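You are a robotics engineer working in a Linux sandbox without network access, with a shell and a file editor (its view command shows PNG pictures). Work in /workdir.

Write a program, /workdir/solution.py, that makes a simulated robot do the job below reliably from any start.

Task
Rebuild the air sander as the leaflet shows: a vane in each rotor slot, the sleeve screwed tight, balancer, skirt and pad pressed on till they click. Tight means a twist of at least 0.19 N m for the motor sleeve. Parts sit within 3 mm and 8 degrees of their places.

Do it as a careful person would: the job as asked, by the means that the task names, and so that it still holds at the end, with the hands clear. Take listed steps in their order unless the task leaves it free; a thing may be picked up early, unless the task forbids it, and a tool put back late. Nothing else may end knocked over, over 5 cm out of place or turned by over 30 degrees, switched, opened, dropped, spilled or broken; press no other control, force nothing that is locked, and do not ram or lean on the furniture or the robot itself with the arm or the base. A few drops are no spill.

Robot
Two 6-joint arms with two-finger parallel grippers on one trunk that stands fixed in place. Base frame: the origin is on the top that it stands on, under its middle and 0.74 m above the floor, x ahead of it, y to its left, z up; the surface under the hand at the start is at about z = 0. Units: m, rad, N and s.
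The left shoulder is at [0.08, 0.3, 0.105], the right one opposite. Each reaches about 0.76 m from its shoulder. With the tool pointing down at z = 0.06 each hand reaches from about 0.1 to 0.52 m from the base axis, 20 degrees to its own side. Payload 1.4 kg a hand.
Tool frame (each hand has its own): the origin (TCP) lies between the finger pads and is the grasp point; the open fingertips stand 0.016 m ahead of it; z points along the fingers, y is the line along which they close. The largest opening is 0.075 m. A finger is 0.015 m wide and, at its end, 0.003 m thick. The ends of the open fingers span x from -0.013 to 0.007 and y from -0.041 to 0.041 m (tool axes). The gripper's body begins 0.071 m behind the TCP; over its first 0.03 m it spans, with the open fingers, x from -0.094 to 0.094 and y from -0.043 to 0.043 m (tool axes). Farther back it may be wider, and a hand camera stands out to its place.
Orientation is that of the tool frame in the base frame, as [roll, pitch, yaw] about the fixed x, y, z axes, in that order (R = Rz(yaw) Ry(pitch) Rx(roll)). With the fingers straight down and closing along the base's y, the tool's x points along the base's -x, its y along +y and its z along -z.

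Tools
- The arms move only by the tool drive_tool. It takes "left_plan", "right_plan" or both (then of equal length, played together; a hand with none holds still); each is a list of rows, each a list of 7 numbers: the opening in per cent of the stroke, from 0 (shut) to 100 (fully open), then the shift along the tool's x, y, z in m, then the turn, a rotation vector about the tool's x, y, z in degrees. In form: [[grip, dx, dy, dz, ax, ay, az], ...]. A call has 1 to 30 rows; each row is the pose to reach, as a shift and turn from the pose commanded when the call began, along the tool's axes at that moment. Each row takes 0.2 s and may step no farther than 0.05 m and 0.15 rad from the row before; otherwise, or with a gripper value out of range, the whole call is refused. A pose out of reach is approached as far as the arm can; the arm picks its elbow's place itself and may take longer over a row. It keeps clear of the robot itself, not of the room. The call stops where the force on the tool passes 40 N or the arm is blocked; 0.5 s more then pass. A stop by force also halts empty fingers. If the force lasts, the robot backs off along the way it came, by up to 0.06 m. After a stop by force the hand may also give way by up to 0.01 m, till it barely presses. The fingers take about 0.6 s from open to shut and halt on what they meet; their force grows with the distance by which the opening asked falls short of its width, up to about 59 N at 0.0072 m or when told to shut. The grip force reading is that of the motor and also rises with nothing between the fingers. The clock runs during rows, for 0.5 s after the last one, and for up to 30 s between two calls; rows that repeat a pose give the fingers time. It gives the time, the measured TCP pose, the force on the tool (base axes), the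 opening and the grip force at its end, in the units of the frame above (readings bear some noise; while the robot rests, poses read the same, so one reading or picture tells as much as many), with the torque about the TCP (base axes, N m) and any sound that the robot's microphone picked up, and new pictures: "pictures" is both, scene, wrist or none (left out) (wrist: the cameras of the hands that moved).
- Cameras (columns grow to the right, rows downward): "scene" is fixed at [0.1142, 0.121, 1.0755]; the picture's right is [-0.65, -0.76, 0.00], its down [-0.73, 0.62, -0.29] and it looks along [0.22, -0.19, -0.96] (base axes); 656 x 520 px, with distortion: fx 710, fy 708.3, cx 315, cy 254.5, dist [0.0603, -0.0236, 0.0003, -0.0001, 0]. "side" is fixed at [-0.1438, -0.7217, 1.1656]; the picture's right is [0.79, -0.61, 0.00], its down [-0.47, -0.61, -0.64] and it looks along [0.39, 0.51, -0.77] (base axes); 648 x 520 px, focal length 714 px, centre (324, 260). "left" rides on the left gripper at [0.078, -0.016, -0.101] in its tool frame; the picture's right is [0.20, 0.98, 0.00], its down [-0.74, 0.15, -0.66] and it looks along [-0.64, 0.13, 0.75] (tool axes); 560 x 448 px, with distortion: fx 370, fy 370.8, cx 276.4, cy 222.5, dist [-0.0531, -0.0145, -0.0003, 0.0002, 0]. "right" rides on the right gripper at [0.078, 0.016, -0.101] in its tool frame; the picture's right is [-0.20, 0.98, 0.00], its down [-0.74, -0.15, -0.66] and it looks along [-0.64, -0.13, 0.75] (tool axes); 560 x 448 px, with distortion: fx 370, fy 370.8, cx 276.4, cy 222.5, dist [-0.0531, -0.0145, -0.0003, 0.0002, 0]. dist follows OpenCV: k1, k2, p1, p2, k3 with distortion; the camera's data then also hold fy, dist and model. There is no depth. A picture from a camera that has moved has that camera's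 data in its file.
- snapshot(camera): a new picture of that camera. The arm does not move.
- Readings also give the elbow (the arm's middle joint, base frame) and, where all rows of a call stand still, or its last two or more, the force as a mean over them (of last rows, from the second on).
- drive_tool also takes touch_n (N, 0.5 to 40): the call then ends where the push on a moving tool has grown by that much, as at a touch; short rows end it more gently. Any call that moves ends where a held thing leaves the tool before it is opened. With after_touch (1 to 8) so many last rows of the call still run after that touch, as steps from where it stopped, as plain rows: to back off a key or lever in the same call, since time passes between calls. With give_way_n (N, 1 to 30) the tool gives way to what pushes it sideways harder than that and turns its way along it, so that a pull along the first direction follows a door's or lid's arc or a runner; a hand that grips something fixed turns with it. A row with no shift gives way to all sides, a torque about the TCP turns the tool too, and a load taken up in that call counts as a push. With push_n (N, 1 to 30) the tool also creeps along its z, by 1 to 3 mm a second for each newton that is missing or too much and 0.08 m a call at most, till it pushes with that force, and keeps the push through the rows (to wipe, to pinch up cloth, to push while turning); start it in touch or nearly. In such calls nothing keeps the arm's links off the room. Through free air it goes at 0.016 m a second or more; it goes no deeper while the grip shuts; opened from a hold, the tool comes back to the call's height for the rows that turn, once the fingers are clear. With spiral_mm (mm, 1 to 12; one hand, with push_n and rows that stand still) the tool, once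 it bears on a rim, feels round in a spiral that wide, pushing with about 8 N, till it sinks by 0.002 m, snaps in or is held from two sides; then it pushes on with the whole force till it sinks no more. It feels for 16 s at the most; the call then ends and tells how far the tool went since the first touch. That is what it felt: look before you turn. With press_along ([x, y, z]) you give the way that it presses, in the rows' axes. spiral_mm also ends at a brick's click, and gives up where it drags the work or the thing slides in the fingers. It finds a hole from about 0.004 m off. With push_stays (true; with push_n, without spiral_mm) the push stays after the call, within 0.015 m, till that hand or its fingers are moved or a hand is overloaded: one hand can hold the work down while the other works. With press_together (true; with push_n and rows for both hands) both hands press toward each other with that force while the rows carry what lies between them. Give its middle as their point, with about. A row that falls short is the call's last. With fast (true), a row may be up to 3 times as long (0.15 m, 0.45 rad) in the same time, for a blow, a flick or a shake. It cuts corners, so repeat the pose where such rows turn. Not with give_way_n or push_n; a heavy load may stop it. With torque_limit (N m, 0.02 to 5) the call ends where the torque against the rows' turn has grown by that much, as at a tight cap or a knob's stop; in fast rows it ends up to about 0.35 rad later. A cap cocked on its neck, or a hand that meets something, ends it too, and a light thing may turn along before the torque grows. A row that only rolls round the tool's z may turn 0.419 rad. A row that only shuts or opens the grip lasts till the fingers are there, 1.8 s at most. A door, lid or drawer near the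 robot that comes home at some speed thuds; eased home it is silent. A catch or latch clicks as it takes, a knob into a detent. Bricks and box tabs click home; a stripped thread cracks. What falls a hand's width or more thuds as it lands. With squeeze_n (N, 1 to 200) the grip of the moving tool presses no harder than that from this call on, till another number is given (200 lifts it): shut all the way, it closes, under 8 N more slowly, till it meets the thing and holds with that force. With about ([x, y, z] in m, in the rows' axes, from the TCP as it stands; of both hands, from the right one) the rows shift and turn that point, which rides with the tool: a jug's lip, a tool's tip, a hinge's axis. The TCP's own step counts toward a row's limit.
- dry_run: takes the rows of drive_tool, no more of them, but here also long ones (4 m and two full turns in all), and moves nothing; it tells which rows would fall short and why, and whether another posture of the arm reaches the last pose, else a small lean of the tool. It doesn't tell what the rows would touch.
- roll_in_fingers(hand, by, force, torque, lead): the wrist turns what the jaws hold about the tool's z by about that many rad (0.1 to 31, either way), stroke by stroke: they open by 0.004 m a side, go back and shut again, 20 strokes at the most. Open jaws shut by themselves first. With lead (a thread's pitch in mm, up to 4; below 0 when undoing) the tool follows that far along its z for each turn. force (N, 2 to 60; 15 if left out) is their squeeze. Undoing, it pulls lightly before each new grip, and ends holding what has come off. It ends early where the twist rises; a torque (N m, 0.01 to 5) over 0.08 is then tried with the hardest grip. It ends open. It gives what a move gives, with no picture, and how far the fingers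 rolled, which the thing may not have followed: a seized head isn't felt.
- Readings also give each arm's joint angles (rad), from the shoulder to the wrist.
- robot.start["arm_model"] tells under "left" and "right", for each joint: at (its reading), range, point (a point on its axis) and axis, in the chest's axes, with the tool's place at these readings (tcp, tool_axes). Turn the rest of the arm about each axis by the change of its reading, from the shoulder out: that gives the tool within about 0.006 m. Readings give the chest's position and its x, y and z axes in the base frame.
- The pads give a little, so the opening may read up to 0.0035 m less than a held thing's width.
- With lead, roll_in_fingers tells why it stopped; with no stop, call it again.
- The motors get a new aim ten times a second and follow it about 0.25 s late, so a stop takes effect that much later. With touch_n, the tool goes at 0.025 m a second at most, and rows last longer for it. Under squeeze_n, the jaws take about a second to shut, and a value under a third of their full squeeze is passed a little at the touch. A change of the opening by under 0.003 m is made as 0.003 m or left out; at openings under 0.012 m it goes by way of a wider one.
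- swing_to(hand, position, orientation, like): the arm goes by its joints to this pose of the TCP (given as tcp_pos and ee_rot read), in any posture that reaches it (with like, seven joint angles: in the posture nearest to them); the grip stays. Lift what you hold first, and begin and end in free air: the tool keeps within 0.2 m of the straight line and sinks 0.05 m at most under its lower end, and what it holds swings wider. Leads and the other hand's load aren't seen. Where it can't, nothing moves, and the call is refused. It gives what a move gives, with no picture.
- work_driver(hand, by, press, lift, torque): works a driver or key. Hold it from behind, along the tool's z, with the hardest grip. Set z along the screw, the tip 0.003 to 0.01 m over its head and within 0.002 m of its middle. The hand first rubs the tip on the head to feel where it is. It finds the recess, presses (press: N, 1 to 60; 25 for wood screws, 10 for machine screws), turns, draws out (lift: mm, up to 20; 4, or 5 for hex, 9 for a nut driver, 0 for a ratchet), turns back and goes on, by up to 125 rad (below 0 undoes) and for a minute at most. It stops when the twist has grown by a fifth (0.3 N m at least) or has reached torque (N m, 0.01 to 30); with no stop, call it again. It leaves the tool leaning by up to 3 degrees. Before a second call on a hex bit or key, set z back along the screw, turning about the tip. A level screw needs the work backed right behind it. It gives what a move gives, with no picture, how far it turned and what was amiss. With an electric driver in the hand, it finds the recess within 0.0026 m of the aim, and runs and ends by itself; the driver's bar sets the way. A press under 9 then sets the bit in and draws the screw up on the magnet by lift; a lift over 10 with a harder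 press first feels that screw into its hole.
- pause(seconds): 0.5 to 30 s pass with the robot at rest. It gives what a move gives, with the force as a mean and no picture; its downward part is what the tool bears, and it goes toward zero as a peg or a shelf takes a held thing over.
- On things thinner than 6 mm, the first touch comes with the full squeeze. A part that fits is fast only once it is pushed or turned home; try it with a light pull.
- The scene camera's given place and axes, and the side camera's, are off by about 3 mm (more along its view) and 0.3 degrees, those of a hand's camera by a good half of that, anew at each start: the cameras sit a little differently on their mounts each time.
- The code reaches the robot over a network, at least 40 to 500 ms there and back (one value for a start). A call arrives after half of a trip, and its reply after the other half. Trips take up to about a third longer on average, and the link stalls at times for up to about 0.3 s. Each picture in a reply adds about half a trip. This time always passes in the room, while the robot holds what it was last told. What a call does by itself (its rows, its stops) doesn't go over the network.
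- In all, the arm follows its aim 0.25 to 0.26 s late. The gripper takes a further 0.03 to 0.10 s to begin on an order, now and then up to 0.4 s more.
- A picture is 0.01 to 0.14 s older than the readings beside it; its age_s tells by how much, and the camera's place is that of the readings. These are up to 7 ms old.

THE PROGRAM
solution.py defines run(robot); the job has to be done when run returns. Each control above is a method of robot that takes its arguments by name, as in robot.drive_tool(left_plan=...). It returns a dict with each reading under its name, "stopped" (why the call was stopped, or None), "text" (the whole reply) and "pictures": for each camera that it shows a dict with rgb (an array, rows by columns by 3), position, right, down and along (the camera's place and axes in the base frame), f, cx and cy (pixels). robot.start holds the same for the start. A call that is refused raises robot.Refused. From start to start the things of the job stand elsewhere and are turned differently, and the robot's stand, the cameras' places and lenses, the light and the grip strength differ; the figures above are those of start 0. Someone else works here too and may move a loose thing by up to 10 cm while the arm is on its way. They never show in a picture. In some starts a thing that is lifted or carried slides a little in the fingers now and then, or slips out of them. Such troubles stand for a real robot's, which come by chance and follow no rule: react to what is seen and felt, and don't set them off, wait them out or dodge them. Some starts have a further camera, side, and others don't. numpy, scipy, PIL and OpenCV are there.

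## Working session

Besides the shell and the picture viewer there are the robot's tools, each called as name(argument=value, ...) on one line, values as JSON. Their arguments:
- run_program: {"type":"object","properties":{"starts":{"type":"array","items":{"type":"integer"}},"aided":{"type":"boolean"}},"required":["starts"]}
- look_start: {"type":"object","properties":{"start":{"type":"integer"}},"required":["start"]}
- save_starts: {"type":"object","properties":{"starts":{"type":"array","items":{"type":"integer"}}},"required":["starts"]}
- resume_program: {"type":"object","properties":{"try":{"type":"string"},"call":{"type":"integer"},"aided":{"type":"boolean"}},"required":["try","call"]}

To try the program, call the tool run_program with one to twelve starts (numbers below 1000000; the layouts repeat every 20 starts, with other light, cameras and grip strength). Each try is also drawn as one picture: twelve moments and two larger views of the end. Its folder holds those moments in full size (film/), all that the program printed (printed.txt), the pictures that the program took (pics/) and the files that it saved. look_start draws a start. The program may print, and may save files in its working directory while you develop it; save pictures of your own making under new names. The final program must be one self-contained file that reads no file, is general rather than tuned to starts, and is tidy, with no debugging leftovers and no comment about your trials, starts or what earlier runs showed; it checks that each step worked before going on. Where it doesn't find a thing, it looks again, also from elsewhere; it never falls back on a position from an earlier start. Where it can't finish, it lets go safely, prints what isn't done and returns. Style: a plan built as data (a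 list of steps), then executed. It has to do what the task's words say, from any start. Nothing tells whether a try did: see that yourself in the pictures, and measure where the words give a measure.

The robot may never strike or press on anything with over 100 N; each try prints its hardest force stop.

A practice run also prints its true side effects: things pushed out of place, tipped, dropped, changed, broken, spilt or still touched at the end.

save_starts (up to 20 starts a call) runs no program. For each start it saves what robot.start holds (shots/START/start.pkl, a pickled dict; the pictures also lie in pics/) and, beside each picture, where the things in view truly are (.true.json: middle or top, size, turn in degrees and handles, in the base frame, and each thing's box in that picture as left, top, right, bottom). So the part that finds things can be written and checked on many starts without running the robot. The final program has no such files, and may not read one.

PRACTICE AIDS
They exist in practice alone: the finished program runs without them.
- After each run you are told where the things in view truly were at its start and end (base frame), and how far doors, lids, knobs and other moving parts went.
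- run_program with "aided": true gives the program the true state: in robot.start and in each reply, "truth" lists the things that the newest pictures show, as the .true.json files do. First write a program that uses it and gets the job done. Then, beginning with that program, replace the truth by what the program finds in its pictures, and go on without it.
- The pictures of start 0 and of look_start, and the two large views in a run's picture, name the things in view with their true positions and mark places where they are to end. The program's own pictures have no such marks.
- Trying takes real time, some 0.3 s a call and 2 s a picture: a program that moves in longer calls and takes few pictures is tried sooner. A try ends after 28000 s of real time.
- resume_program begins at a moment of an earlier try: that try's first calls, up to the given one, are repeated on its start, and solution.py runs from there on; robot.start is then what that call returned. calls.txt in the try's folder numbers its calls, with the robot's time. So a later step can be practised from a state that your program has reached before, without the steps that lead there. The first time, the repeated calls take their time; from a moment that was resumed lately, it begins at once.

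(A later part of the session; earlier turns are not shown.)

run_program(starts=[106,117,109,114,108,103,104,105,110,111,116], aided=true)

```text
start 106: the program ran to its end; ended at 1324 s after 734 calls; force stops 0; side effects: none; picture: runs/030_start106/film.png
truly, at the start (base frame, m): rear end plate middle [0.243, 0.098, 0.021], turned 29.0 degrees; rotor middle [0.467, 0.183, 0.04], turned 161.0 degrees; motor cylinder middle [0.412, 0.428, 0.023], turned -180.0 degrees; vane middle [0.465, 0.342, 0.022], turned -90.0 degrees; vane middle [0.465, 0.304, 0.022], turned -90.0 degrees; vane middle [0.465, 0.266, 0.022], turned -90.0 degrees; vane middle [0.465, 0.228, 0.022], turned -90.0 degrees; motor sleeve middle [0.477, -0.047, 0.039], turned 13.0 degrees; balancer middle [0.389, -0.176, 0.022], turned 77.0 degrees; dust skirt middle [0.418, -0.321, 0.009], turned 178.0 degrees; sanding pad middle [0.334, -0.295, 0.017], turned 54.0 degrees; clamped sander body middle [0.36, 0.073, 0.046], turned -90.0 degrees; sander work board middle [0.365, 0.08, 0.012], turned -90.0 degrees; leaflet middle [0.637, 0.08, 0.133], turned -90.0 degrees
truly, at the end (base frame, m): rear end plate middle [0.36, 0.086, 0.083], turned 45.0 degrees; rotor middle [0.36, 0.086, 0.109], turned -7.0 degrees; motor cylinder middle [0.361, 0.086, 0.1], turned 136.0 degrees; vane middle [0.351, 0.08, 0.101], turned -153.0 degrees; vane middle [0.363, 0.074, 0.101], turned -82.0 degrees; vane middle [0.373, 0.084, 0.101], turned 170.0 degrees; motor sleeve middle [0.36, 0.085, 0.098], turned 42.0 degrees; balancer middle [0.36, 0.089, 0.137], turned -88.0 degrees; dust skirt middle [0.36, 0.085, 0.128], turned -91.0 degrees; sanding pad middle [0.36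, 0.084, 0.15], turned 128.0 degrees; clamped sander body middle [0.36, 0.073, 0.046], turned -90.0 degrees; sander work board middle [0.365, 0.08, 0.012], turned -90.0 degrees; leaflet middle [0.637, 0.08, 0.133], turned -90.0 degrees
failure None at 13
real 2837

start 117: the program ran to its end; ended at 1002 s after 755 calls; force stops 0; side effects: none; picture: runs/030_start117/film.png
truly, at the start (base frame, m): rear end plate middle [0.263, 0.237, 0.021], turned -16.0 degrees; rotor middle [0.434, 0.191, 0.04], turned -117.0 degrees; motor cylinder middle [0.416, 0.448, 0.02], turned 89.0 degrees; vane middle [0.465, 0.342, 0.022], turned -90.0 degrees; vane middle [0.465, 0.304, 0.022], turned -90.0 degrees; vane middle [0.465, 0.266, 0.022], turned -90.0 degrees; front end plate middle [0.206, 0.013, 0.018], turned 135.0 degrees; motor sleeve middle [0.326, -0.059, 0.039], turned 98.0 degrees; balancer middle [0.332, -0.299, 0.01], turned 81.0 degrees; dust skirt middle [0.475, -0.306, 0.015], turned 101.0 degrees; sanding pad middle [0.521, -0.222, 0.023], turned 105.0 degrees; clamped sander body middle [0.36, 0.073, 0.046], turned -90.0 degrees; sander work board middle [0.365, 0.08, 0.012], turned -90.0 degrees; leaflet middle [0.641, 0.066, 0.133], turned -89.0 degrees
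truly, at the end (base frame, m): rear end plate middle [0.36, 0.085, 0.083], turned 0.0 degrees; rotor middle [0.36, 0.085, 0.109], turned 1.0 degrees; motor cylinder middle [0.36, 0.085, 0.1], turned 10.0 degrees; front end plate middle [0.36, 0.085, 0.117], turned 167.0 degrees; motor sleeve middle [0.36, 0.085, 0.098], turned 126.0 degrees; balancer middle [0.36, 0.088, 0.137], turned -89.0 degrees; dust skirt middle [0.36, 0.085, 0.128], turned -161.0 degrees; sanding pad middle [0.36, 0.084, 0.15], turned 135.0 degrees; clamped sander body middle [0.36, 0.073, 0.046], turned -90.0 degrees; sander work board middle [0.365, 0.08, 0.012], turned -90.0 degrees; leaflet middle [0.641, 0.066, 0.133], turned -89.0 degrees
failure None at 13
real 2422

start 109: the program ran to its end; ended at 1004 s after 796 calls; force stops 0; side effects: none; picture: runs/030_start109/film.png
truly, at the start (base frame, m): rear end plate middle [0.244, -0.046, 0.021], turned -69.0 degrees; rotor middle [0.329, 0.266, 0.026], turned 88.0 degrees; motor cylinder middle [0.387, 0.384, 0.023], turned 62.0 degrees; vane middle [0.465, 0.38, 0.022], turned -90.0 degrees; vane middle [0.465, 0.342, 0.022], turned -90.0 degrees; vane middle [0.465, 0.304, 0.022], turned -90.0 degrees; vane middle [0.465, 0.266, 0.022], turned -90.0 degrees; front end plate middle [0.292, -0.174, 0.018], turned -66.0 degrees; motor sleeve middle [0.486, -0.093, 0.039], turned -155.0 degrees; balancer middle [0.314, -0.292, 0.016], turned 24.0 degrees; dust skirt middle [0.388, -0.287, 0.019], turned 103.0 degrees; sanding pad middle [0.482, -0.274, 0.023], turned 83.0 degrees; clamped sander body middle [0.36, 0.073, 0.046], turned -90.0 degrees; sander work board middle [0.365, 0.08, 0.012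], turned -90.0 degrees; leaflet middle [0.638, 0.022, 0.133], turned -90.0 degrees
truly, at the end (base frame, m): rear end plate middle [0.36, 0.085, 0.083], turned -52.0 degrees; rotor middle [0.36, 0.085, 0.109], turned 10.0 degrees; motor cylinder middle [0.36, 0.085, 0.1], turned 3.0 degrees; front end plate middle [0.36, 0.085, 0.117], turned -52.0 degrees; motor sleeve middle [0.36, 0.085, 0.098], turned -145.0 degrees; balancer middle [0.36, 0.088, 0.137], turned -87.0 degrees; dust skirt middle [0.36, 0.085, 0.128], turned -168.0 degrees; sanding pad middle [0.36, 0.084, 0.15], turned 125.0 degrees; clamped sander body middle [0.36, 0.073, 0.046], turned -90.0 degrees; sander work board middle [0.365, 0.08, 0.012], turned -90.0 degrees; leaflet middle [0.638, 0.022, 0.133], turned -90.0 degrees
failure None at 13
real 2552

start 114: the program ran to its end; ended at 870 s after 636 calls; force stops 0; side effects: none; picture: runs/030_start114/film.png
truly, at the start (base frame, m): rear end plate middle [0.211, -0.013, 0.021], turned 90.0 degrees; rotor middle [0.46, 0.14, 0.04], turned 5.0 degrees; motor cylinder middle [0.307, 0.282, 0.023], turned -173.0 degrees; vane middle [0.415, 0.28, 0.022], turned -90.0 degrees; vane middle [0.415, 0.242, 0.022], turned -90.0 degrees; vane middle [0.415, 0.204, 0.022], turned -90.0 degrees; vane middle [0.415, 0.166, 0.022], turned -90.0 degrees; vane middle [0.415, 0.128, 0.022], turned -90.0 degrees; front end plate middle [0.232, -0.215, 0.018], turned 6.0 degrees; motor sleeve middle [0.427, -0.015, 0.039], turned 0.0 degrees; balancer middle [0.46, -0.334, 0.022], turned -135.0 degrees; dust skirt middle [0.324, -0.274, 0.021], turned -78.0 degrees; sanding pad middle [0.283, -0.362, 0.023], turned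 -170.0 degrees; clamped sander body middle [0.31, -0.027, 0.046], turned -90.0 degrees; sander work board middle [0.315, -0.02, 0.012], turned -90.0 degrees; leaflet middle [0.587, -0.02, 0.133], turned -90.0 degrees
truly, at the end (base frame, m): rear end plate middle [0.31, -0.015, 0.083], turned 73.0 degrees; rotor middle [0.31, -0.015, 0.109], turned -164.0 degrees; motor cylinder middle [0.31, -0.015, 0.1], turned 110.0 degrees; motor sleeve middle [0.31, -0.015, 0.098], turned 0.0 degrees; balancer middle [0.31, -0.012, 0.137], turned -93.0 degrees; dust skirt middle [0.31, -0.015, 0.128], turned -32.0 degrees; sanding pad middle [0.31, -0.017, 0.15], turned -77.0 degrees; clamped sander body middle [0.31, -0.027, 0.046], turned -90.0 degrees; sander work board middle [0.315, -0.02, 0.012], turned -90.0 degrees; leaflet middle [0.587, -0.02, 0.133], turned -90.0 degrees
failure None at 13
real 2379

start 108: the program ran to its end; ended at 980 s after 685 calls; force stops 0; side effects: none; picture: runs/030_start108/film.png
truly, at the start (base frame, m): rear end plate middle [0.249, 0.077, 0.021], turned -21.0 degrees; rotor middle [0.501, 0.195, 0.04], turned 109.0 degrees; motor cylinder middle [0.368, 0.388, 0.023], turned -120.0 degrees; vane middle [0.465, 0.33, 0.022], turned -90.0 degrees; vane middle [0.465, 0.292, 0.022], turned -90.0 degrees; vane middle [0.465, 0.254, 0.022], turned -90.0 degrees; vane middle [0.465, 0.216, 0.022], turned -90.0 degrees; vane middle [0.465, 0.178, 0.022], turned -90.0 degrees; front end plate middle [0.265, -0.111, 0.018], turned 15.0 degrees; motor sleeve middle [0.391, -0.14, 0.039], turned 29.0 degrees; balancer middle [0.325, -0.307, 0.022], turned -97.0 degrees; dust skirt middle [0.427, -0.388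, 0.009], turned 53.0 degrees; sanding pad middle [0.458, -0.3, 0.023], turned -56.0 degrees; sander work board middle [0.365, 0.03, 0.012], turned -90.0 degrees; clamped sander body middle [0.36, 0.023, 0.046], turned -90.0 degrees; leaflet middle [0.637, 0.03, 0.133], turned -90.0 degrees
truly, at the end (base frame, m): rear end plate middle [0.36, 0.035, 0.083], turned -19.0 degrees; rotor middle [0.361, 0.035, 0.109], turned -152.0 degrees; motor cylinder middle [0.361, 0.035, 0.1], turned 168.0 degrees; front end plate middle [0.361, 0.036, 0.117], turned 17.0 degrees; motor sleeve middle [0.36, 0.035, 0.098], turned 44.0 degrees; balancer middle [0.36, 0.038, 0.137], turned -87.0 degrees; dust skirt middle [0.36, 0.035, 0.128], turned 117.0 degrees; sanding pad middle [0.361, 0.034, 0.15], turned -8.0 degrees; clamped sander body middle [0.36, 0.023, 0.046], turned -90.0 degrees; sander work board middle [0.365, 0.03, 0.012], turned -90.0 degrees; leaflet middle [0.637, 0.03, 0.133], turned -90.0 degrees
failure None at 13
real 2585

start 103: the program ran to its end; ended at 1284 s after 678 calls; force stops 0; side effects: none; picture: runs/030_start103/film.png
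truly, at the start (base frame, m): rear end plate middle [0.239, 0.19, 0.021], turned 38.0 degrees; rotor middle [0.415, 0.003, 0.04], turned -168.0 degrees; motor cylinder middle [0.359, 0.262, 0.023], turned 65.0 degrees; vane middle [0.415, 0.28, 0.022], turned -90.0 degrees; vane middle [0.415, 0.242, 0.022], turned -90.0 degrees; vane middle [0.415, 0.204, 0.022], turned -90.0 degrees; vane middle [0.415, 0.166, 0.022], turned -90.0 degrees; vane middle [0.415, 0.128, 0.022], turned -90.0 degrees; front end plate middle [0.179, -0.073, 0.018], turned 127.0 degrees; motor sleeve middle [0.422, -0.179, 0.039], turned 146.0 degrees; balancer middle [0.344, -0.436, 0.01], turned -112.0 degrees; dust skirt middle [0.473, -0.285, 0.021], turned 136.0 degrees; sanding pad middle [0.375, -0.28, 0.023], turned 36.0 degrees; clamped sander body middle [0.31, -0.027, 0.046], turned -90.0 degrees; sander work board middle [0.315, -0.02, 0.012], turned -90.0 degrees; leaflet middle [0.587, -0.02, 0.133], turned -90.0 degrees
truly, at the end (base frame, m): rear end plate middle [0.31, -0.015, 0.083], turned 53.0 degrees; rotor middle [0.31, -0.015, 0.109], turned -18.0 degrees; motor cylinder middle [0.31, -0.015, 0.1], turned 45.0 degrees; front end plate middle [0.31, -0.016, 0.117], turned 111.0 degrees; motor sleeve middle [0.31, -0.015, 0.098], turned 175.0 degrees; balancer middle [0.31, -0.012, 0.137], turned -92.0 degrees; dust skirt middle [0.31, -0.015, 0.128], turned -179.0 degrees; sanding pad middle [0.31, -0.017, 0.15], turned 77.0 degrees; clamped sander body middle [0.31, -0.027, 0.046], turned -90.0 degrees; sander work board middle [0.315, -0.02, 0.012], turned -90.0 degrees; leaflet middle [0.587, -0.02, 0.133], turned -90.0 degrees
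failure None at 13
real 2668

start 104: the program ran to its end; ended at 1048 s after 688 calls; force stops 0; side effects: none; picture: runs/030_start104/film.png
truly, at the start (base frame, m): rear end plate middle [0.215, 0.155, 0.021], turned -175.0 degrees; rotor middle [0.43, 0.228, 0.04], turned 158.0 degrees; motor cylinder middle [0.506, 0.333, 0.023], turned -73.0 degrees; vane middle [0.465, 0.33, 0.022], turned -90.0 degrees; vane middle [0.465, 0.292, 0.022], turned -90.0 degrees; vane middle [0.465, 0.254, 0.022], turned -90.0 degrees; vane middle [0.465, 0.216, 0.022], turned -90.0 degrees; vane middle [0.465, 0.178, 0.022], turned -90.0 degrees; front end plate middle [0.255, -0.223, 0.018], turned 36.0 degrees; motor sleeve middle [0.44, -0.137, 0.039], turned 46.0 degrees; balancer middle [0.443, -0.286, 0.022], turned -144.0 degrees; dust skirt middle [0.435, -0.22, 0.021], turned -90.0 degrees; sanding pad middle [0.337, -0.346, 0.017], turned -176.0 degrees; sander work board middle [0.365, 0.03, 0.012], turned -90.0 degrees; clamped sander body middle [0.36, 0.023, 0.046], turned -90.0 degrees; leaflet middle [0.642, 0.062, 0.133], turned -91.0 degrees
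truly, at the end (base frame, m): rear end plate middle [0.361, 0.036, 0.083], turned -144.0 degrees; rotor middle [0.36, 0.035, 0.109], turned -5.0 degrees; vane middle [0.351, 0.03, 0.101], turned 27.0 degrees; vane middle [0.363, 0.024, 0.101], turned 99.0 degrees; front end plate middle [0.361, 0.036, 0.117], turned 96.0 degrees; motor sleeve middle [0.36, 0.035, 0.098], turned 62.0 degrees; balancer middle [0.36, 0.038, 0.137], turned -93.0 degrees; dust skirt middle [0.36, 0.035, 0.128], turned -59.0 degrees; sanding pad middle [0.36, 0.034, 0.15], turned -102.0 degrees; clamped sander body middle [0.36, 0.023, 0.046], turned -90.0 degrees; sander work board middle [0.365, 0.03, 0.012], turned -90.0 degrees; leaflet middle [0.642, 0.062, 0.133], turned -91.0 degrees
failure None at 13
real 2436

start 105: the program ran to its end; ended at 938 s after 672 calls; force stops 0; side effects: none; picture: runs/030_start105/film.png
truly, at the start (base frame, m): rear end plate middle [0.227, -0.026, 0.021], turned 151.0 degrees; rotor middle [0.466, 0.123, 0.04], turned 83.0 degrees; motor cylinder middle [0.336, 0.37, 0.023], turned 68.0 degrees; vane middle [0.465, 0.33, 0.022], turned -90.0 degrees; vane middle [0.465, 0.292, 0.022], turned -90.0 degrees; vane middle [0.465, 0.254, 0.022], turned -90.0 degrees; vane middle [0.465, 0.216, 0.022], turned -90.0 degrees; vane middle [0.465, 0.178, 0.022], turned -90.0 degrees; front end plate middle [0.224, -0.195, 0.018], turned 167.0 degrees; motor sleeve middle [0.455, -0.125, 0.039], turned -105.0 degrees; dust skirt middle [0.48, -0.245, 0.021], turned -16.0 degrees; sanding pad middle [0.365, -0.286, 0.023], turned -122.0 degrees; sander work board middle [0.365, 0.03, 0.012], turned -90.0 degrees; clamped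 sander body middle [0.36, 0.023, 0.046], turned -90.0 degrees; leaflet middle [0.644, 0.017, 0.133], turned -90.0 degrees
truly, at the end (base frame, m): rear end plate middle [0.36, 0.035, 0.083], turned -177.0 degrees; rotor middle [0.36, 0.036, 0.109], turned -149.0 degrees; motor cylinder middle [0.36, 0.035, 0.1], turned 23.0 degrees; front end plate middle [0.36, 0.036, 0.117], turned -146.0 degrees; motor sleeve middle [0.36, 0.035, 0.098], turned -90.0 degrees; balancer middle [0.36, 0.039, 0.137], turned -87.0 degrees; dust skirt middle [0.36, 0.035, 0.128], turned 15.0 degrees; sanding pad middle [0.36, 0.034, 0.15], turned -76.0 degrees; clamped sander body middle [0.36, 0.023, 0.046], turned -90.0 degrees; sander work board middle [0.365, 0.03, 0.012], turned -90.0 degrees
failure None at 13
real 2176

start 110: the program ran to its end; ended at 928 s after 689 calls; force stops 0; side effects: none; picture: runs/030_start110/film.png
truly, at the start (base frame, m): rear end plate middle [0.22, 0.145, 0.021], turned -95.0 degrees; rotor middle [0.339, 0.135, 0.04], turned 81.0 degrees; motor cylinder middle [0.333, 0.306, 0.023], turned -54.0 degrees; vane middle [0.465, 0.33, 0.022], turned -90.0 degrees; vane middle [0.465, 0.292, 0.022], turned -90.0 degrees; vane middle [0.465, 0.254, 0.022], turned -90.0 degrees; vane middle [0.465, 0.216, 0.022], turned -90.0 degrees; vane middle [0.465, 0.178, 0.022], turned -90.0 degrees; front end plate middle [0.239, -0.025, 0.018], turned 13.0 degrees; motor sleeve middle [0.494, -0.076, 0.039], turned 104.0 degrees; balancer middle [0.318, -0.344, 0.01], turned 132.0 degrees; dust skirt middle [0.401, -0.249, 0.021], turned -57.0 degrees; sanding pad middle [0.492, -0.294, 0.023], turned 25.0 degrees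; sander work board middle [0.365, 0.03, 0.012], turned -90.0 degrees; clamped sander body middle [0.36, 0.023, 0.046], turned -90.0 degrees; leaflet middle [0.643, 0.039, 0.133], turned -91.0 degrees
truly, at the end (base frame, m): rear end plate middle [0.361, 0.036, 0.083], turned -64.0 degrees; rotor middle [0.361, 0.035, 0.109], turned -154.0 degrees; motor cylinder middle [0.361, 0.036, 0.1], turned -101.0 degrees; front end plate middle [0.361, 0.036, 0.117], turned 30.0 degrees; motor sleeve middle [0.36, 0.035, 0.098], turned 121.0 degrees; balancer middle [0.361, 0.038, 0.137], turned -98.0 degrees; dust skirt middle [0.36, 0.035, 0.128], turned -8.0 degrees; sanding pad middle [0.36, 0.034, 0.15], turned 71.0 degrees; clamped sander body middle [0.36, 0.023, 0.046], turned -90.0 degrees; sander work board middle [0.365, 0.03, 0.012], turned -90.0 degrees; leaflet middle [0.643, 0.039, 0.133], turned -91.0 degrees
failure None at 13
real 2328

start 111: the program ran to its end; ended at 1017 s after 711 calls; force stops 0; side effects: none; picture: runs/030_start111/film.png
truly, at the start (base frame, m): rear end plate middle [0.257, 0.243, 0.021], turned 48.0 degrees; rotor middle [0.461, -0.06, 0.04], turned 98.0 degrees; motor cylinder middle [0.533, 0.342, 0.02], turned 77.0 degrees; vane middle [0.465, 0.33, 0.022], turned -90.0 degrees; vane middle [0.465, 0.292, 0.022], turned -90.0 degrees; vane middle [0.465, 0.254, 0.022], turned -90.0 degrees; vane middle [0.465, 0.216, 0.022], turned -90.0 degrees; vane middle [0.465, 0.178, 0.022], turned -90.0 degrees; front end plate middle [0.283, -0.228, 0.018], turned -6.0 degrees; motor sleeve middle [0.475, -0.182, 0.039], turned 69.0 degrees; balancer middle [0.405, -0.241, 0.022], turned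 50.0 degrees; dust skirt middle [0.375, -0.319, 0.021], turned 147.0 degrees; sanding pad middle [0.48, -0.308, 0.023], turned 56.0 degrees; sander work board middle [0.365, 0.03, 0.012], turned -90.0 degrees; clamped sander body middle [0.36, 0.023, 0.046], turned -90.0 degrees; leaflet middle [0.643, 0.008, 0.133], turned -91.0 degrees
truly, at the end (base frame, m): rear end plate middle [0.36, 0.035, 0.083], turned -13.0 degrees; rotor middle [0.36, 0.035, 0.109], turned -15.0 degrees; vane middle [0.361, 0.023, 0.101], turned 88.0 degrees; front end plate middle [0.36, 0.036, 0.117], turned 41.0 degrees; motor sleeve middle [0.36, 0.035, 0.098], turned 101.0 degrees; balancer middle [0.36, 0.038, 0.137], turned -90.0 degrees; dust skirt middle [0.36, 0.035, 0.128], turned 164.0 degrees; sanding pad middle [0.36, 0.034, 0.15], turned 103.0 degrees; clamped sander body middle [0.36, 0.023, 0.046], turned -90.0 degrees; sander work board middle [0.365, 0.03, 0.012], turned -90.0 degrees
failure None at 13
real 2577

start 116: the program ran to its end; ended at 1088 s after 802 calls; force stops 0; side effects: none; picture: runs/030_start116/film.png
truly, at the start (base frame, m): rear end plate middle [0.269, 0.269, 0.021], turned 95.0 degrees; rotor middle [0.327, 0.227, 0.026], turned 87.0 degrees; motor cylinder middle [0.333, 0.406, 0.023], turned 97.0 degrees; vane middle [0.465, 0.38, 0.022], turned -90.0 degrees; vane middle [0.465, 0.342, 0.022], turned -90.0 degrees; vane middle [0.465, 0.304, 0.022], turned -90.0 degrees; vane middle [0.465, 0.266, 0.022], turned -90.0 degrees; vane middle [0.465, 0.228, 0.022], turned -90.0 degrees; front end plate middle [0.254, 0.048, 0.018], turned -154.0 degrees; motor sleeve middle [0.41, -0.085, 0.039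], turned -90.0 degrees; balancer middle [0.33, -0.209, 0.022], turned -107.0 degrees; dust skirt middle [0.46, -0.203, 0.021], turned -65.0 degrees; sanding pad middle [0.391, -0.323, 0.011], turned 105.0 degrees; clamped sander body middle [0.36, 0.073, 0.046], turned -90.0 degrees; sander work board middle [0.365, 0.08, 0.012], turned -90.0 degrees; leaflet middle [0.637, 0.08, 0.133], turned -90.0 degrees
truly, at the end (base frame, m): rear end plate middle [0.36, 0.086, 0.083], turned 112.0 degrees; rotor middle [0.361, 0.086, 0.109], turned 71.0 degrees; motor cylinder middle [0.36, 0.085, 0.1], turned 51.0 degrees; front end plate middle [0.361, 0.086, 0.117], turned -136.0 degrees; motor sleeve middle [0.36, 0.085, 0.098], turned -59.0 degrees; balancer middle [0.361, 0.089, 0.137], turned -95.0 degrees; dust skirt middle [0.36, 0.085, 0.128], turned -17.0 degrees; sanding pad middle [0.36, 0.084, 0.15], turned 164.0 degrees; clamped sander body middle [0.36, 0.073, 0.046], turned -90.0 degrees; sander work board middle [0.365, 0.08, 0.012], turned -90.0 degrees; leaflet middle [0.637, 0.08, 0.133], turned -90.0 degrees
failure None at 13
real 2613
```

```bash
cd /workdir/dev; python3 an.py 30; for s in 110 116 104; do echo == $s; grep "fit balancer\|STEP 1[123]\|sits? [bp]\|press " ../runs/030_start$s/log.txt | tail -42 | sed 's/  */ /g' | cut -c1-130; done
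```

```text
103 [678 calls 1283s] 117:moved cylinder 86; 117:FAILED the cylinder is not where it was; 122:moved cylinder 87; 636:slide pad 3.0mm 15mr {'vane': 1}
104 [688 calls 1048s]  
105 [672 calls 938s] 356:FAILED the front plate is not within reach {'front plate': 1}
106 [732 calls 1313s] 547:stopover balancer 
108 [685 calls 980s]  
109 [794 calls 996s] 85:stopover rotor; 88:moved rotor 17; 88:stopover rotor; 447:slide front plate 3.0mm 9mr; 620:stopover balancer; 623:stopover balancer {'cylinder': 1, 'front plate': 1}
110 [689 calls 928s] 410:slide front plate 2.8mm 16mr 
111 [711 calls 1017s] 540:stopover balancer; 572:slide balancer 3.9mm 22mr 
114 [636 calls 870s]  
116 [802 calls 1088s] 69:stopover rotor; 729:slide pad 2.7mm 47mr {'pad': 2}
117 [753 calls 993s] 583:stopover balancer 
== 110
[552 767s] === mark 552 STEP 11 balancer real 1987
[552 767s] sits? balancer [ 43.79 378.15 127.28] 1.57 False
[555 772s] fit balancer q=0.68 n=89 at [ -43.84 -379.26 -1.29] up [1.48 0.61] yaw 141.1 d [ -0.28 -1.24 -1.02 -13.56 -0.49 146.04]
[557 777s] fit balancer q=0.57 n=84 at [ -43.14 -379.24 -0.98] up [1.4 0.63] yaw 141.0 d [ 0.68 0.02 0.31 -0.44 -1.29 -1.23]
[561 781s] fit balancer q=0.59 n=84 at [ -42.72 -379.17 -0.96] up [1.6 0.63] yaw 141.0 d [0.45 0.07 0.02 0.03 3.43 0.6 ]
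[565 785s] fit balancer q=0.67 n=78 at [ -46.91 -379.63 18.8 ] up [1.85 0.72] yaw 141.1 d [-0.91 -0.22 0.16 -1.01 0.53 1.5 ]
[570 802s] fit balancer q=0.57 n=161 at [ -3.82 -5.22 148. ] up [0.59 0.8 ] yaw -89.9 d [-0.46 -0.8 0.6 -9.22 6.42 1.67]
[573 804s] fit balancer q=0.60 n=162 at [ 1.49 0.64 148.31] up [-0.34 -0.16] yaw -89.9 d [ 0.03 0.05 -0.1 -3.51 2.11 0.88]
[576 806s] fit balancer q=0.59 n=161 at [ -0.16 -0.01 134.32] up [0.6 0.66] yaw -90.0 d [ 0.04 0.16 -0.07 -2.92 1.74 1.61]
[579 809s] fit balancer q=0.62 n=161 at [ -0.39 -0.45 141.1 ] up [-0.16 -0.02] yaw -89.7 d [-0. -0.13 0.02 0.92 -0.59 1.63]
[582 811s] fit balancer q=0.60 n=162 at [ -0.41 -0.34 141.09] up [-0.22 -0.12] yaw -89.6 d [-0.13 -0.22 0.14 0.93 0.01 1.19]
[585 813s] fit balancer q=0.62 n=161 at [ -0.32 -0.22 141.33] up [-0.2 -0.17] yaw -89.5 d [ 0.07 0.11 -0.11 0.88 0.27 1.93]
[588 815s] fit balancer q=0.63 n=163 at [ 0. -0.19 140.69] up [-0.17 0.02] yaw -89.1 d [ 0.06 0.04 0. -1.18 1.15 1.38]
[591 818s] fit balancer q=0.59 n=161 at [ 0.36 0.46 128.57] up [1.02 1.32] yaw -89.0 d [-0.22 -0.14 0.25 -1.9 1.54 1.03]
[592 820s] press 4 0.48 [4.5, 1.5, 11.8]
[593 821s] press 8 -0.1 [5.4, 4.2, 16.8]
[594 822s] press 12 -1.6 [1.7, 0.6, 16.8]
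[599 826s] fit balancer q=0.64 n=238 at [ 0.13 -0.02 126.94] up [-0.67 0.44] yaw -96.7 d [ -0.11 0.13 -0.06 -6.91 -12.22 -135.14]
[599 826s] sits? balancer [0.01 0.05 0.06] 0.8 True
[599 826s] === mark 599 STEP 12 skirt real 2109
[638 868s] press 4 0.83 [6.1, 4.1, 12.4]
[639 868s] press 8 0.13 [2.3, 0.0, 13.7]
[640 870s] press 12 -0.73 [4.2, 3.2, 19.1]
[641 870s] press 16 -3.03 [2.8, -0.7, 19.2]
[646 875s] === mark 646 STEP 13 pad real 2229
[646 875s] sits? pad [132.29 327.34 126.48] 0.66 False
[664 899s] fit balancer q=0.64 n=158 at [ 0.21 -0.14 126.87] up [-0.71 0.48] yaw -96.8 d [ 0.08 -0.11 -0.07 -0.65 -0.76 -0.73]
[667 902s] fit balancer q=0.57 n=114 at [ 0.2 -0.1 126.98] up [-0.72 0.47] yaw -97.1 d [-0.02 0.04 0.11 0.31 -0.06 -5.18]
[670 904s] fit balancer q=0.55 n=116 at [ -0.05 0.09 126.99] up [-0.73 0.44] yaw -97.2 d [-0.25 0.19 0.01 0.4 -0.32 -2.02]
[673 906s] fit balancer q=0.60 n=137 at [ -0.02 0.04 127.07] up [-0.77 0.46] yaw -97.2 d [ 0.02 -0.05 0.08 -0.22 -0.67 -0.57]
[678 912s] press 4 0.48 [3.6, 2.0, 11.6]
[679 914s] press 8 -0.43 [1.3, 0.7, 12.9]
[680 914s] press 12 -1.53 [3.2, 2.1, 18.0]
[681 916s] press 16 -2.68 [-0.3, -2.1, 18.1]
[686 920s] sits? pad [0.17 0.54 0.12] 0.95 True
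== 116
[641 911s] sits? balancer [0.73 0.48 0.24] 0.92 True
[641 911s] === mark 641 STEP 12 skirt real 2167
[692 965s] press 4 0.83 [4.6, 2.1, 10.7]
[693 966s] press 8 -0.26 [2.1, -0.9, 11.4]
[694 967s] press 12 -1.95 [2.1, 1.4, 16.3]
[695 968s] press 16 -3.15 [1.3, -0.3, 19.1]
[696 969s] press 20 -6.17 [2.6, -1.7, 22.3]
[701 974s] === mark 701 STEP 13 pad real 2297
[701 974s] sits? pad [ 32.31 407.69 140.76] 1.06 False
[723 1002s] fit balancer q=0.39 n=159 at [ 0.52 0.48 126.42] up [-0.48 0.74] yaw -92.9 d [ 0.24 0. -0.33 0.76 -0.13 9.05]
[726 1004s] fit balancer q=0.39 n=159 at [ 0.62 0.5 126.22] up [-0.51 0.69] yaw -93.1 d [ 0.1 0. -0.2 0.95 -0.57 -3.08]
[729 1007s] fit balancer q=0.42 n=132 at [ 0.68 0.66 125.09] up [-0.48 0.88] yaw -93.1 d [ 0.06 0.2 -1.13 -3.39 0.5 -0.71]
[732 1009s] fit balancer q=0.49 n=132 at [ 0.36 0.89 124.73] up [-0.41 0.94] yaw -93.1 d [-0.3 0.24 -0.36 -1.05 1.27 0.11]
[737 1017s] press 4 3.98 [5.2, 4.2, 13.2]
[738 1018s] press 8 3.07 [2.9, 0.7, 13.8]
[739 1019s] press 12 1.73 [0.7, -2.8, 14.9]
[740 1020s] press 16 -0.54 [0.0, -2.1, 19.1]
[741 1021s] press 20 -1.38 [-0.5, -3.7, 23.5]
[742 1022s] press 24 -6.15 [-2.3, -6.3, 21.8]
[743 1023s] press 28 -6.74 [1.1, 0.4, 30.7]
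[747 1026s] fit balancer q=0.45 n=137 at [ 0.47 0.96 124.61] up [-0.39 1.03] yaw -93.1 d [ 0.11 0.08 -0.12 -1.48 0.21 0.11]
[750 1028s] fit balancer q=0.50 n=139 at [ 0.44 1.25 124.67] up [-0.37 1.12] yaw -93.2 d [-0.03 0.31 0.06 -1.61 0.34 -0.65]
[753 1031s] fit balancer q=0.51 n=93 at [ 0.35 1.06 124.51] up [-0.33 1.15] yaw -93.2 d [-0.08 -0.19 -0.16 -0.48 0.72 -0.45]
[756 1033s] fit balancer q=0.51 n=140 at [ 0.36 1.1 124.76] up [-0.33 1.16] yaw -93.1 d [ 0.01 0.04 0.25 -0.12 0.04 0.73]
[759 1036s] fit balancer q=0.53 n=97 at [ 0.22 0.99 124.84] up [-0.3 1.15] yaw -93.1 d [-0.13 -0.11 0.08 0.14 0.49 0.27]
[762 1038s] fit balancer q=0.52 n=99 at [ 0.25 0.88 124.82] up [-0.26 1.16] yaw -93.1 d [ 0.04 -0.11 -0.02 -0.2 0.72 -0.16]
[765 1041s] fit balancer q=0.50 n=117 at [ 0.15 0.86 124.68] up [-0.26 1.11] yaw -93.0 d [-0.1 -0.02 -0.14 0.82 0.12 1.55]
[768 1043s] fit balancer q=0.50 n=118 at [ 0.25 1.08 124.72] up [-0.24 1.14] yaw -93.0 d [ 0.1 0.22 0.04 -0.51 0.25 1.4 ]
[773 1050s] press 4 4.13 [4.3, 3.6, 14.0]
[774 1051s] press 8 3.14 [1.4, 0.4, 15.2]
[775 1052s] press 12 1.95 [-0.5, -2.7, 16.7]
[776 1053s] press 16 -0.91 [1.9, -0.5, 22.5]
[777 1054s] press 20 -2.81 [0.7, 0.0, 24.5]
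[778 1056s] press 24 -5.74 [1.0, 0.1, 27.2]
[779 1057s] press 28 -6.55 [2.7, 1.6, 32.7]
[783 1060s] fit balancer q=0.48 n=140 at [ 0.58 1.21 124.74] up [-0.24 1.2 ] yaw -93.0 d [ 0.33 0.15 0.01 -1.06 0.02 0.26]
[786 1063s] fit balancer q=0.51 n=140 at [ 0.81 1.21 124.69] up [-0.24 1.25] yaw -92.9 d [ 0.24 0.01 -0.05 -0.77 0.19 1.76]
[791 1070s] press 4 -1.23 [3.6, 1.9, 11.6]
[792 1071s] press 8 -2.33 [-3.9, -4.3, 8.1]
[793 1072s] press 12 -3.96 [-5.0, -7.0, 9.7]
[794 1073s] press 16 -5.35 [-4.8, -5.7, 15.0]
[799 1078s] sits? pad [1.18 1.59 1.94] 1.78 True
== 104
[561 870s] === mark 561 STEP 11 balancer real 2067
[561 870s] sits? balancer [ 81.49 323.29 115.39] 1.31 False
[564 875s] fit balancer q=0.46 n=95 at [ 81.29 -323.19 11.78] up [1.36 0.33] yaw -139.3 d [ -0.02 0.2 0.17 -21.75 6.12 -84.01]
[566 878s] fit balancer q=0.40 n=114 at [ 81.25 -323.09 12.16] up [1.19 0.42] yaw -139.4 d [-0.07 0.12 0.38 -1.51 -2.94 -1.98]
[570 883s] fit balancer q=0.37 n=107 at [ 81.3 -323.34 11.97] up [1.07 0.67] yaw -139.3 d [ 0.03 -0.21 -0.2 -4.31 -2.03 1.84]
[574 888s] fit balancer q=0.51 n=98 at [ 82.32 -324.12 33.5 ] up [-0.96 0.94] yaw -139.4 d [ 1.45 -1.36 -0.68 -4.92 -34.01 -4.34]
[579 908s] fit balancer q=0.51 n=194 at [ -5.01 -4.37 143.31] up [1.01 1.07] yaw -89.6 d [-0.37 -0.36 0.33 -5.28 3.28 -3.29]
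[582 910s] fit balancer q=0.53 n=195 at [ -0.73 -0.35 145.23] up [0.3 0.29] yaw -89.8 d [-0.15 -0.15 0.15 -4.46 2.67 -3.13]
[585 913s] fit balancer q=0.55 n=193 at [ 1.4 -2.67 137.57] up [0.19 0.43] yaw -90.4 d [-0.04 -0. 0.04 -2.53 -0.07 -2.19]
[588 916s] fit balancer q=0.55 n=194 at [ -0.51 -1.45 141.57] up [ 0.88 -0.86] yaw -92.9 d [-0.26 -0.24 0.18 -0.42 1.77 -2.65]
[591 919s] fit balancer q=0.54 n=195 at [ -0.62 -1.08 142.27] up [ 1.17 -0.87] yaw -93.5 d [-0.04 -0.01 -0.03 -3.37 3.91 -1.3 ]
[594 922s] fit balancer q=0.52 n=195 at [ -0.11 0.96 141.61] up [ 0.99 -0.36] yaw -90.0 d [ 0.2 0.15 -0.11 -2.3 2.98 -0.49]
[597 925s] fit balancer q=0.52 n=194 at [ 0.57 0.58 141.45] up [ 0.66 -0.23] yaw -89.5 d [-0.01 -0.03 0.03 0.48 -1.5 -0.93]
[601 930s] fit balancer q=0.56 n=193 at [ 1.45 1.46 128.3 ] up [1.68 0.87] yaw -89.7 d [ 0.06 0.08 -0.05 3.69 -2.81 -2.4 ]
[602 933s] press 4 0.41 [-0.5, -0.6, 8.2]
[603 934s] press 8 -0.23 [-0.1, -0.1, 11.1]
[604 935s] press 12 -2.11 [-1.7, -2.2, 14.9]
[609 940s] fit balancer q=0.57 n=230 at [ 0.38 0.58 126.74] up [-0.92 0.88] yaw -90.2 d [ -0.17 0.18 -0.26 -15.24 -16.06 -11.56]
[609 940s] sits? balancer [0.01 0.03 0.26] 1.27 True
[609 940s] === mark 609 STEP 12 skirt real 2202
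[642 983s] press 4 0.41 [1.2, 0.3, 8.5]
[643 984s] press 8 -0.31 [1.0, -0.2, 11.4]
[644 985s] press 12 -1.37 [0.2, -0.2, 15.5]
[645 986s] press 16 -2.54 [0.0, -2.4, 18.7]
[646 988s] press 20 -7.3 [-1.2, -2.9, 21.8]
[651 993s] === mark 651 STEP 13 pad real 2320
[651 993s] sits? pad [ 21.94 377.52 133.95] 22.09 False
[666 1016s] fit balancer q=0.61 n=178 at [ 0.61 0.52 126.78] up [-0.97 0.91] yaw -91.1 d [ 0.22 -0.05 0.04 -0.34 -1.2 -14.96]
[669 1020s] fit balancer q=0.53 n=133 at [ 0.6 0.51 126.71] up [-1.01 0.86] yaw -91.3 d [-0.02 -0.01 -0.07 1.04 -0.8 -3.55]
[672 1022s] fit balancer q=0.57 n=143 at [ 0.51 0.64 126.71] up [-1.04 0.8 ] yaw -91.4 d [-0.1 0.12 0. 0.94 -0.52 -1.26]
[677 1030s] press 4 0.72 [-0.5, -0.9, 7.6]
[678 1032s] press 8 -0.2 [1.6, 1.6, 13.1]
[679 1033s] press 12 -1.57 [1.1, 0.4, 16.7]
[680 1034s] press 16 -2.84 [-0.3, -2.0, 18.8]
[685 1038s] sits? pad [0.14 0.01 0. ] 0.78 True
```

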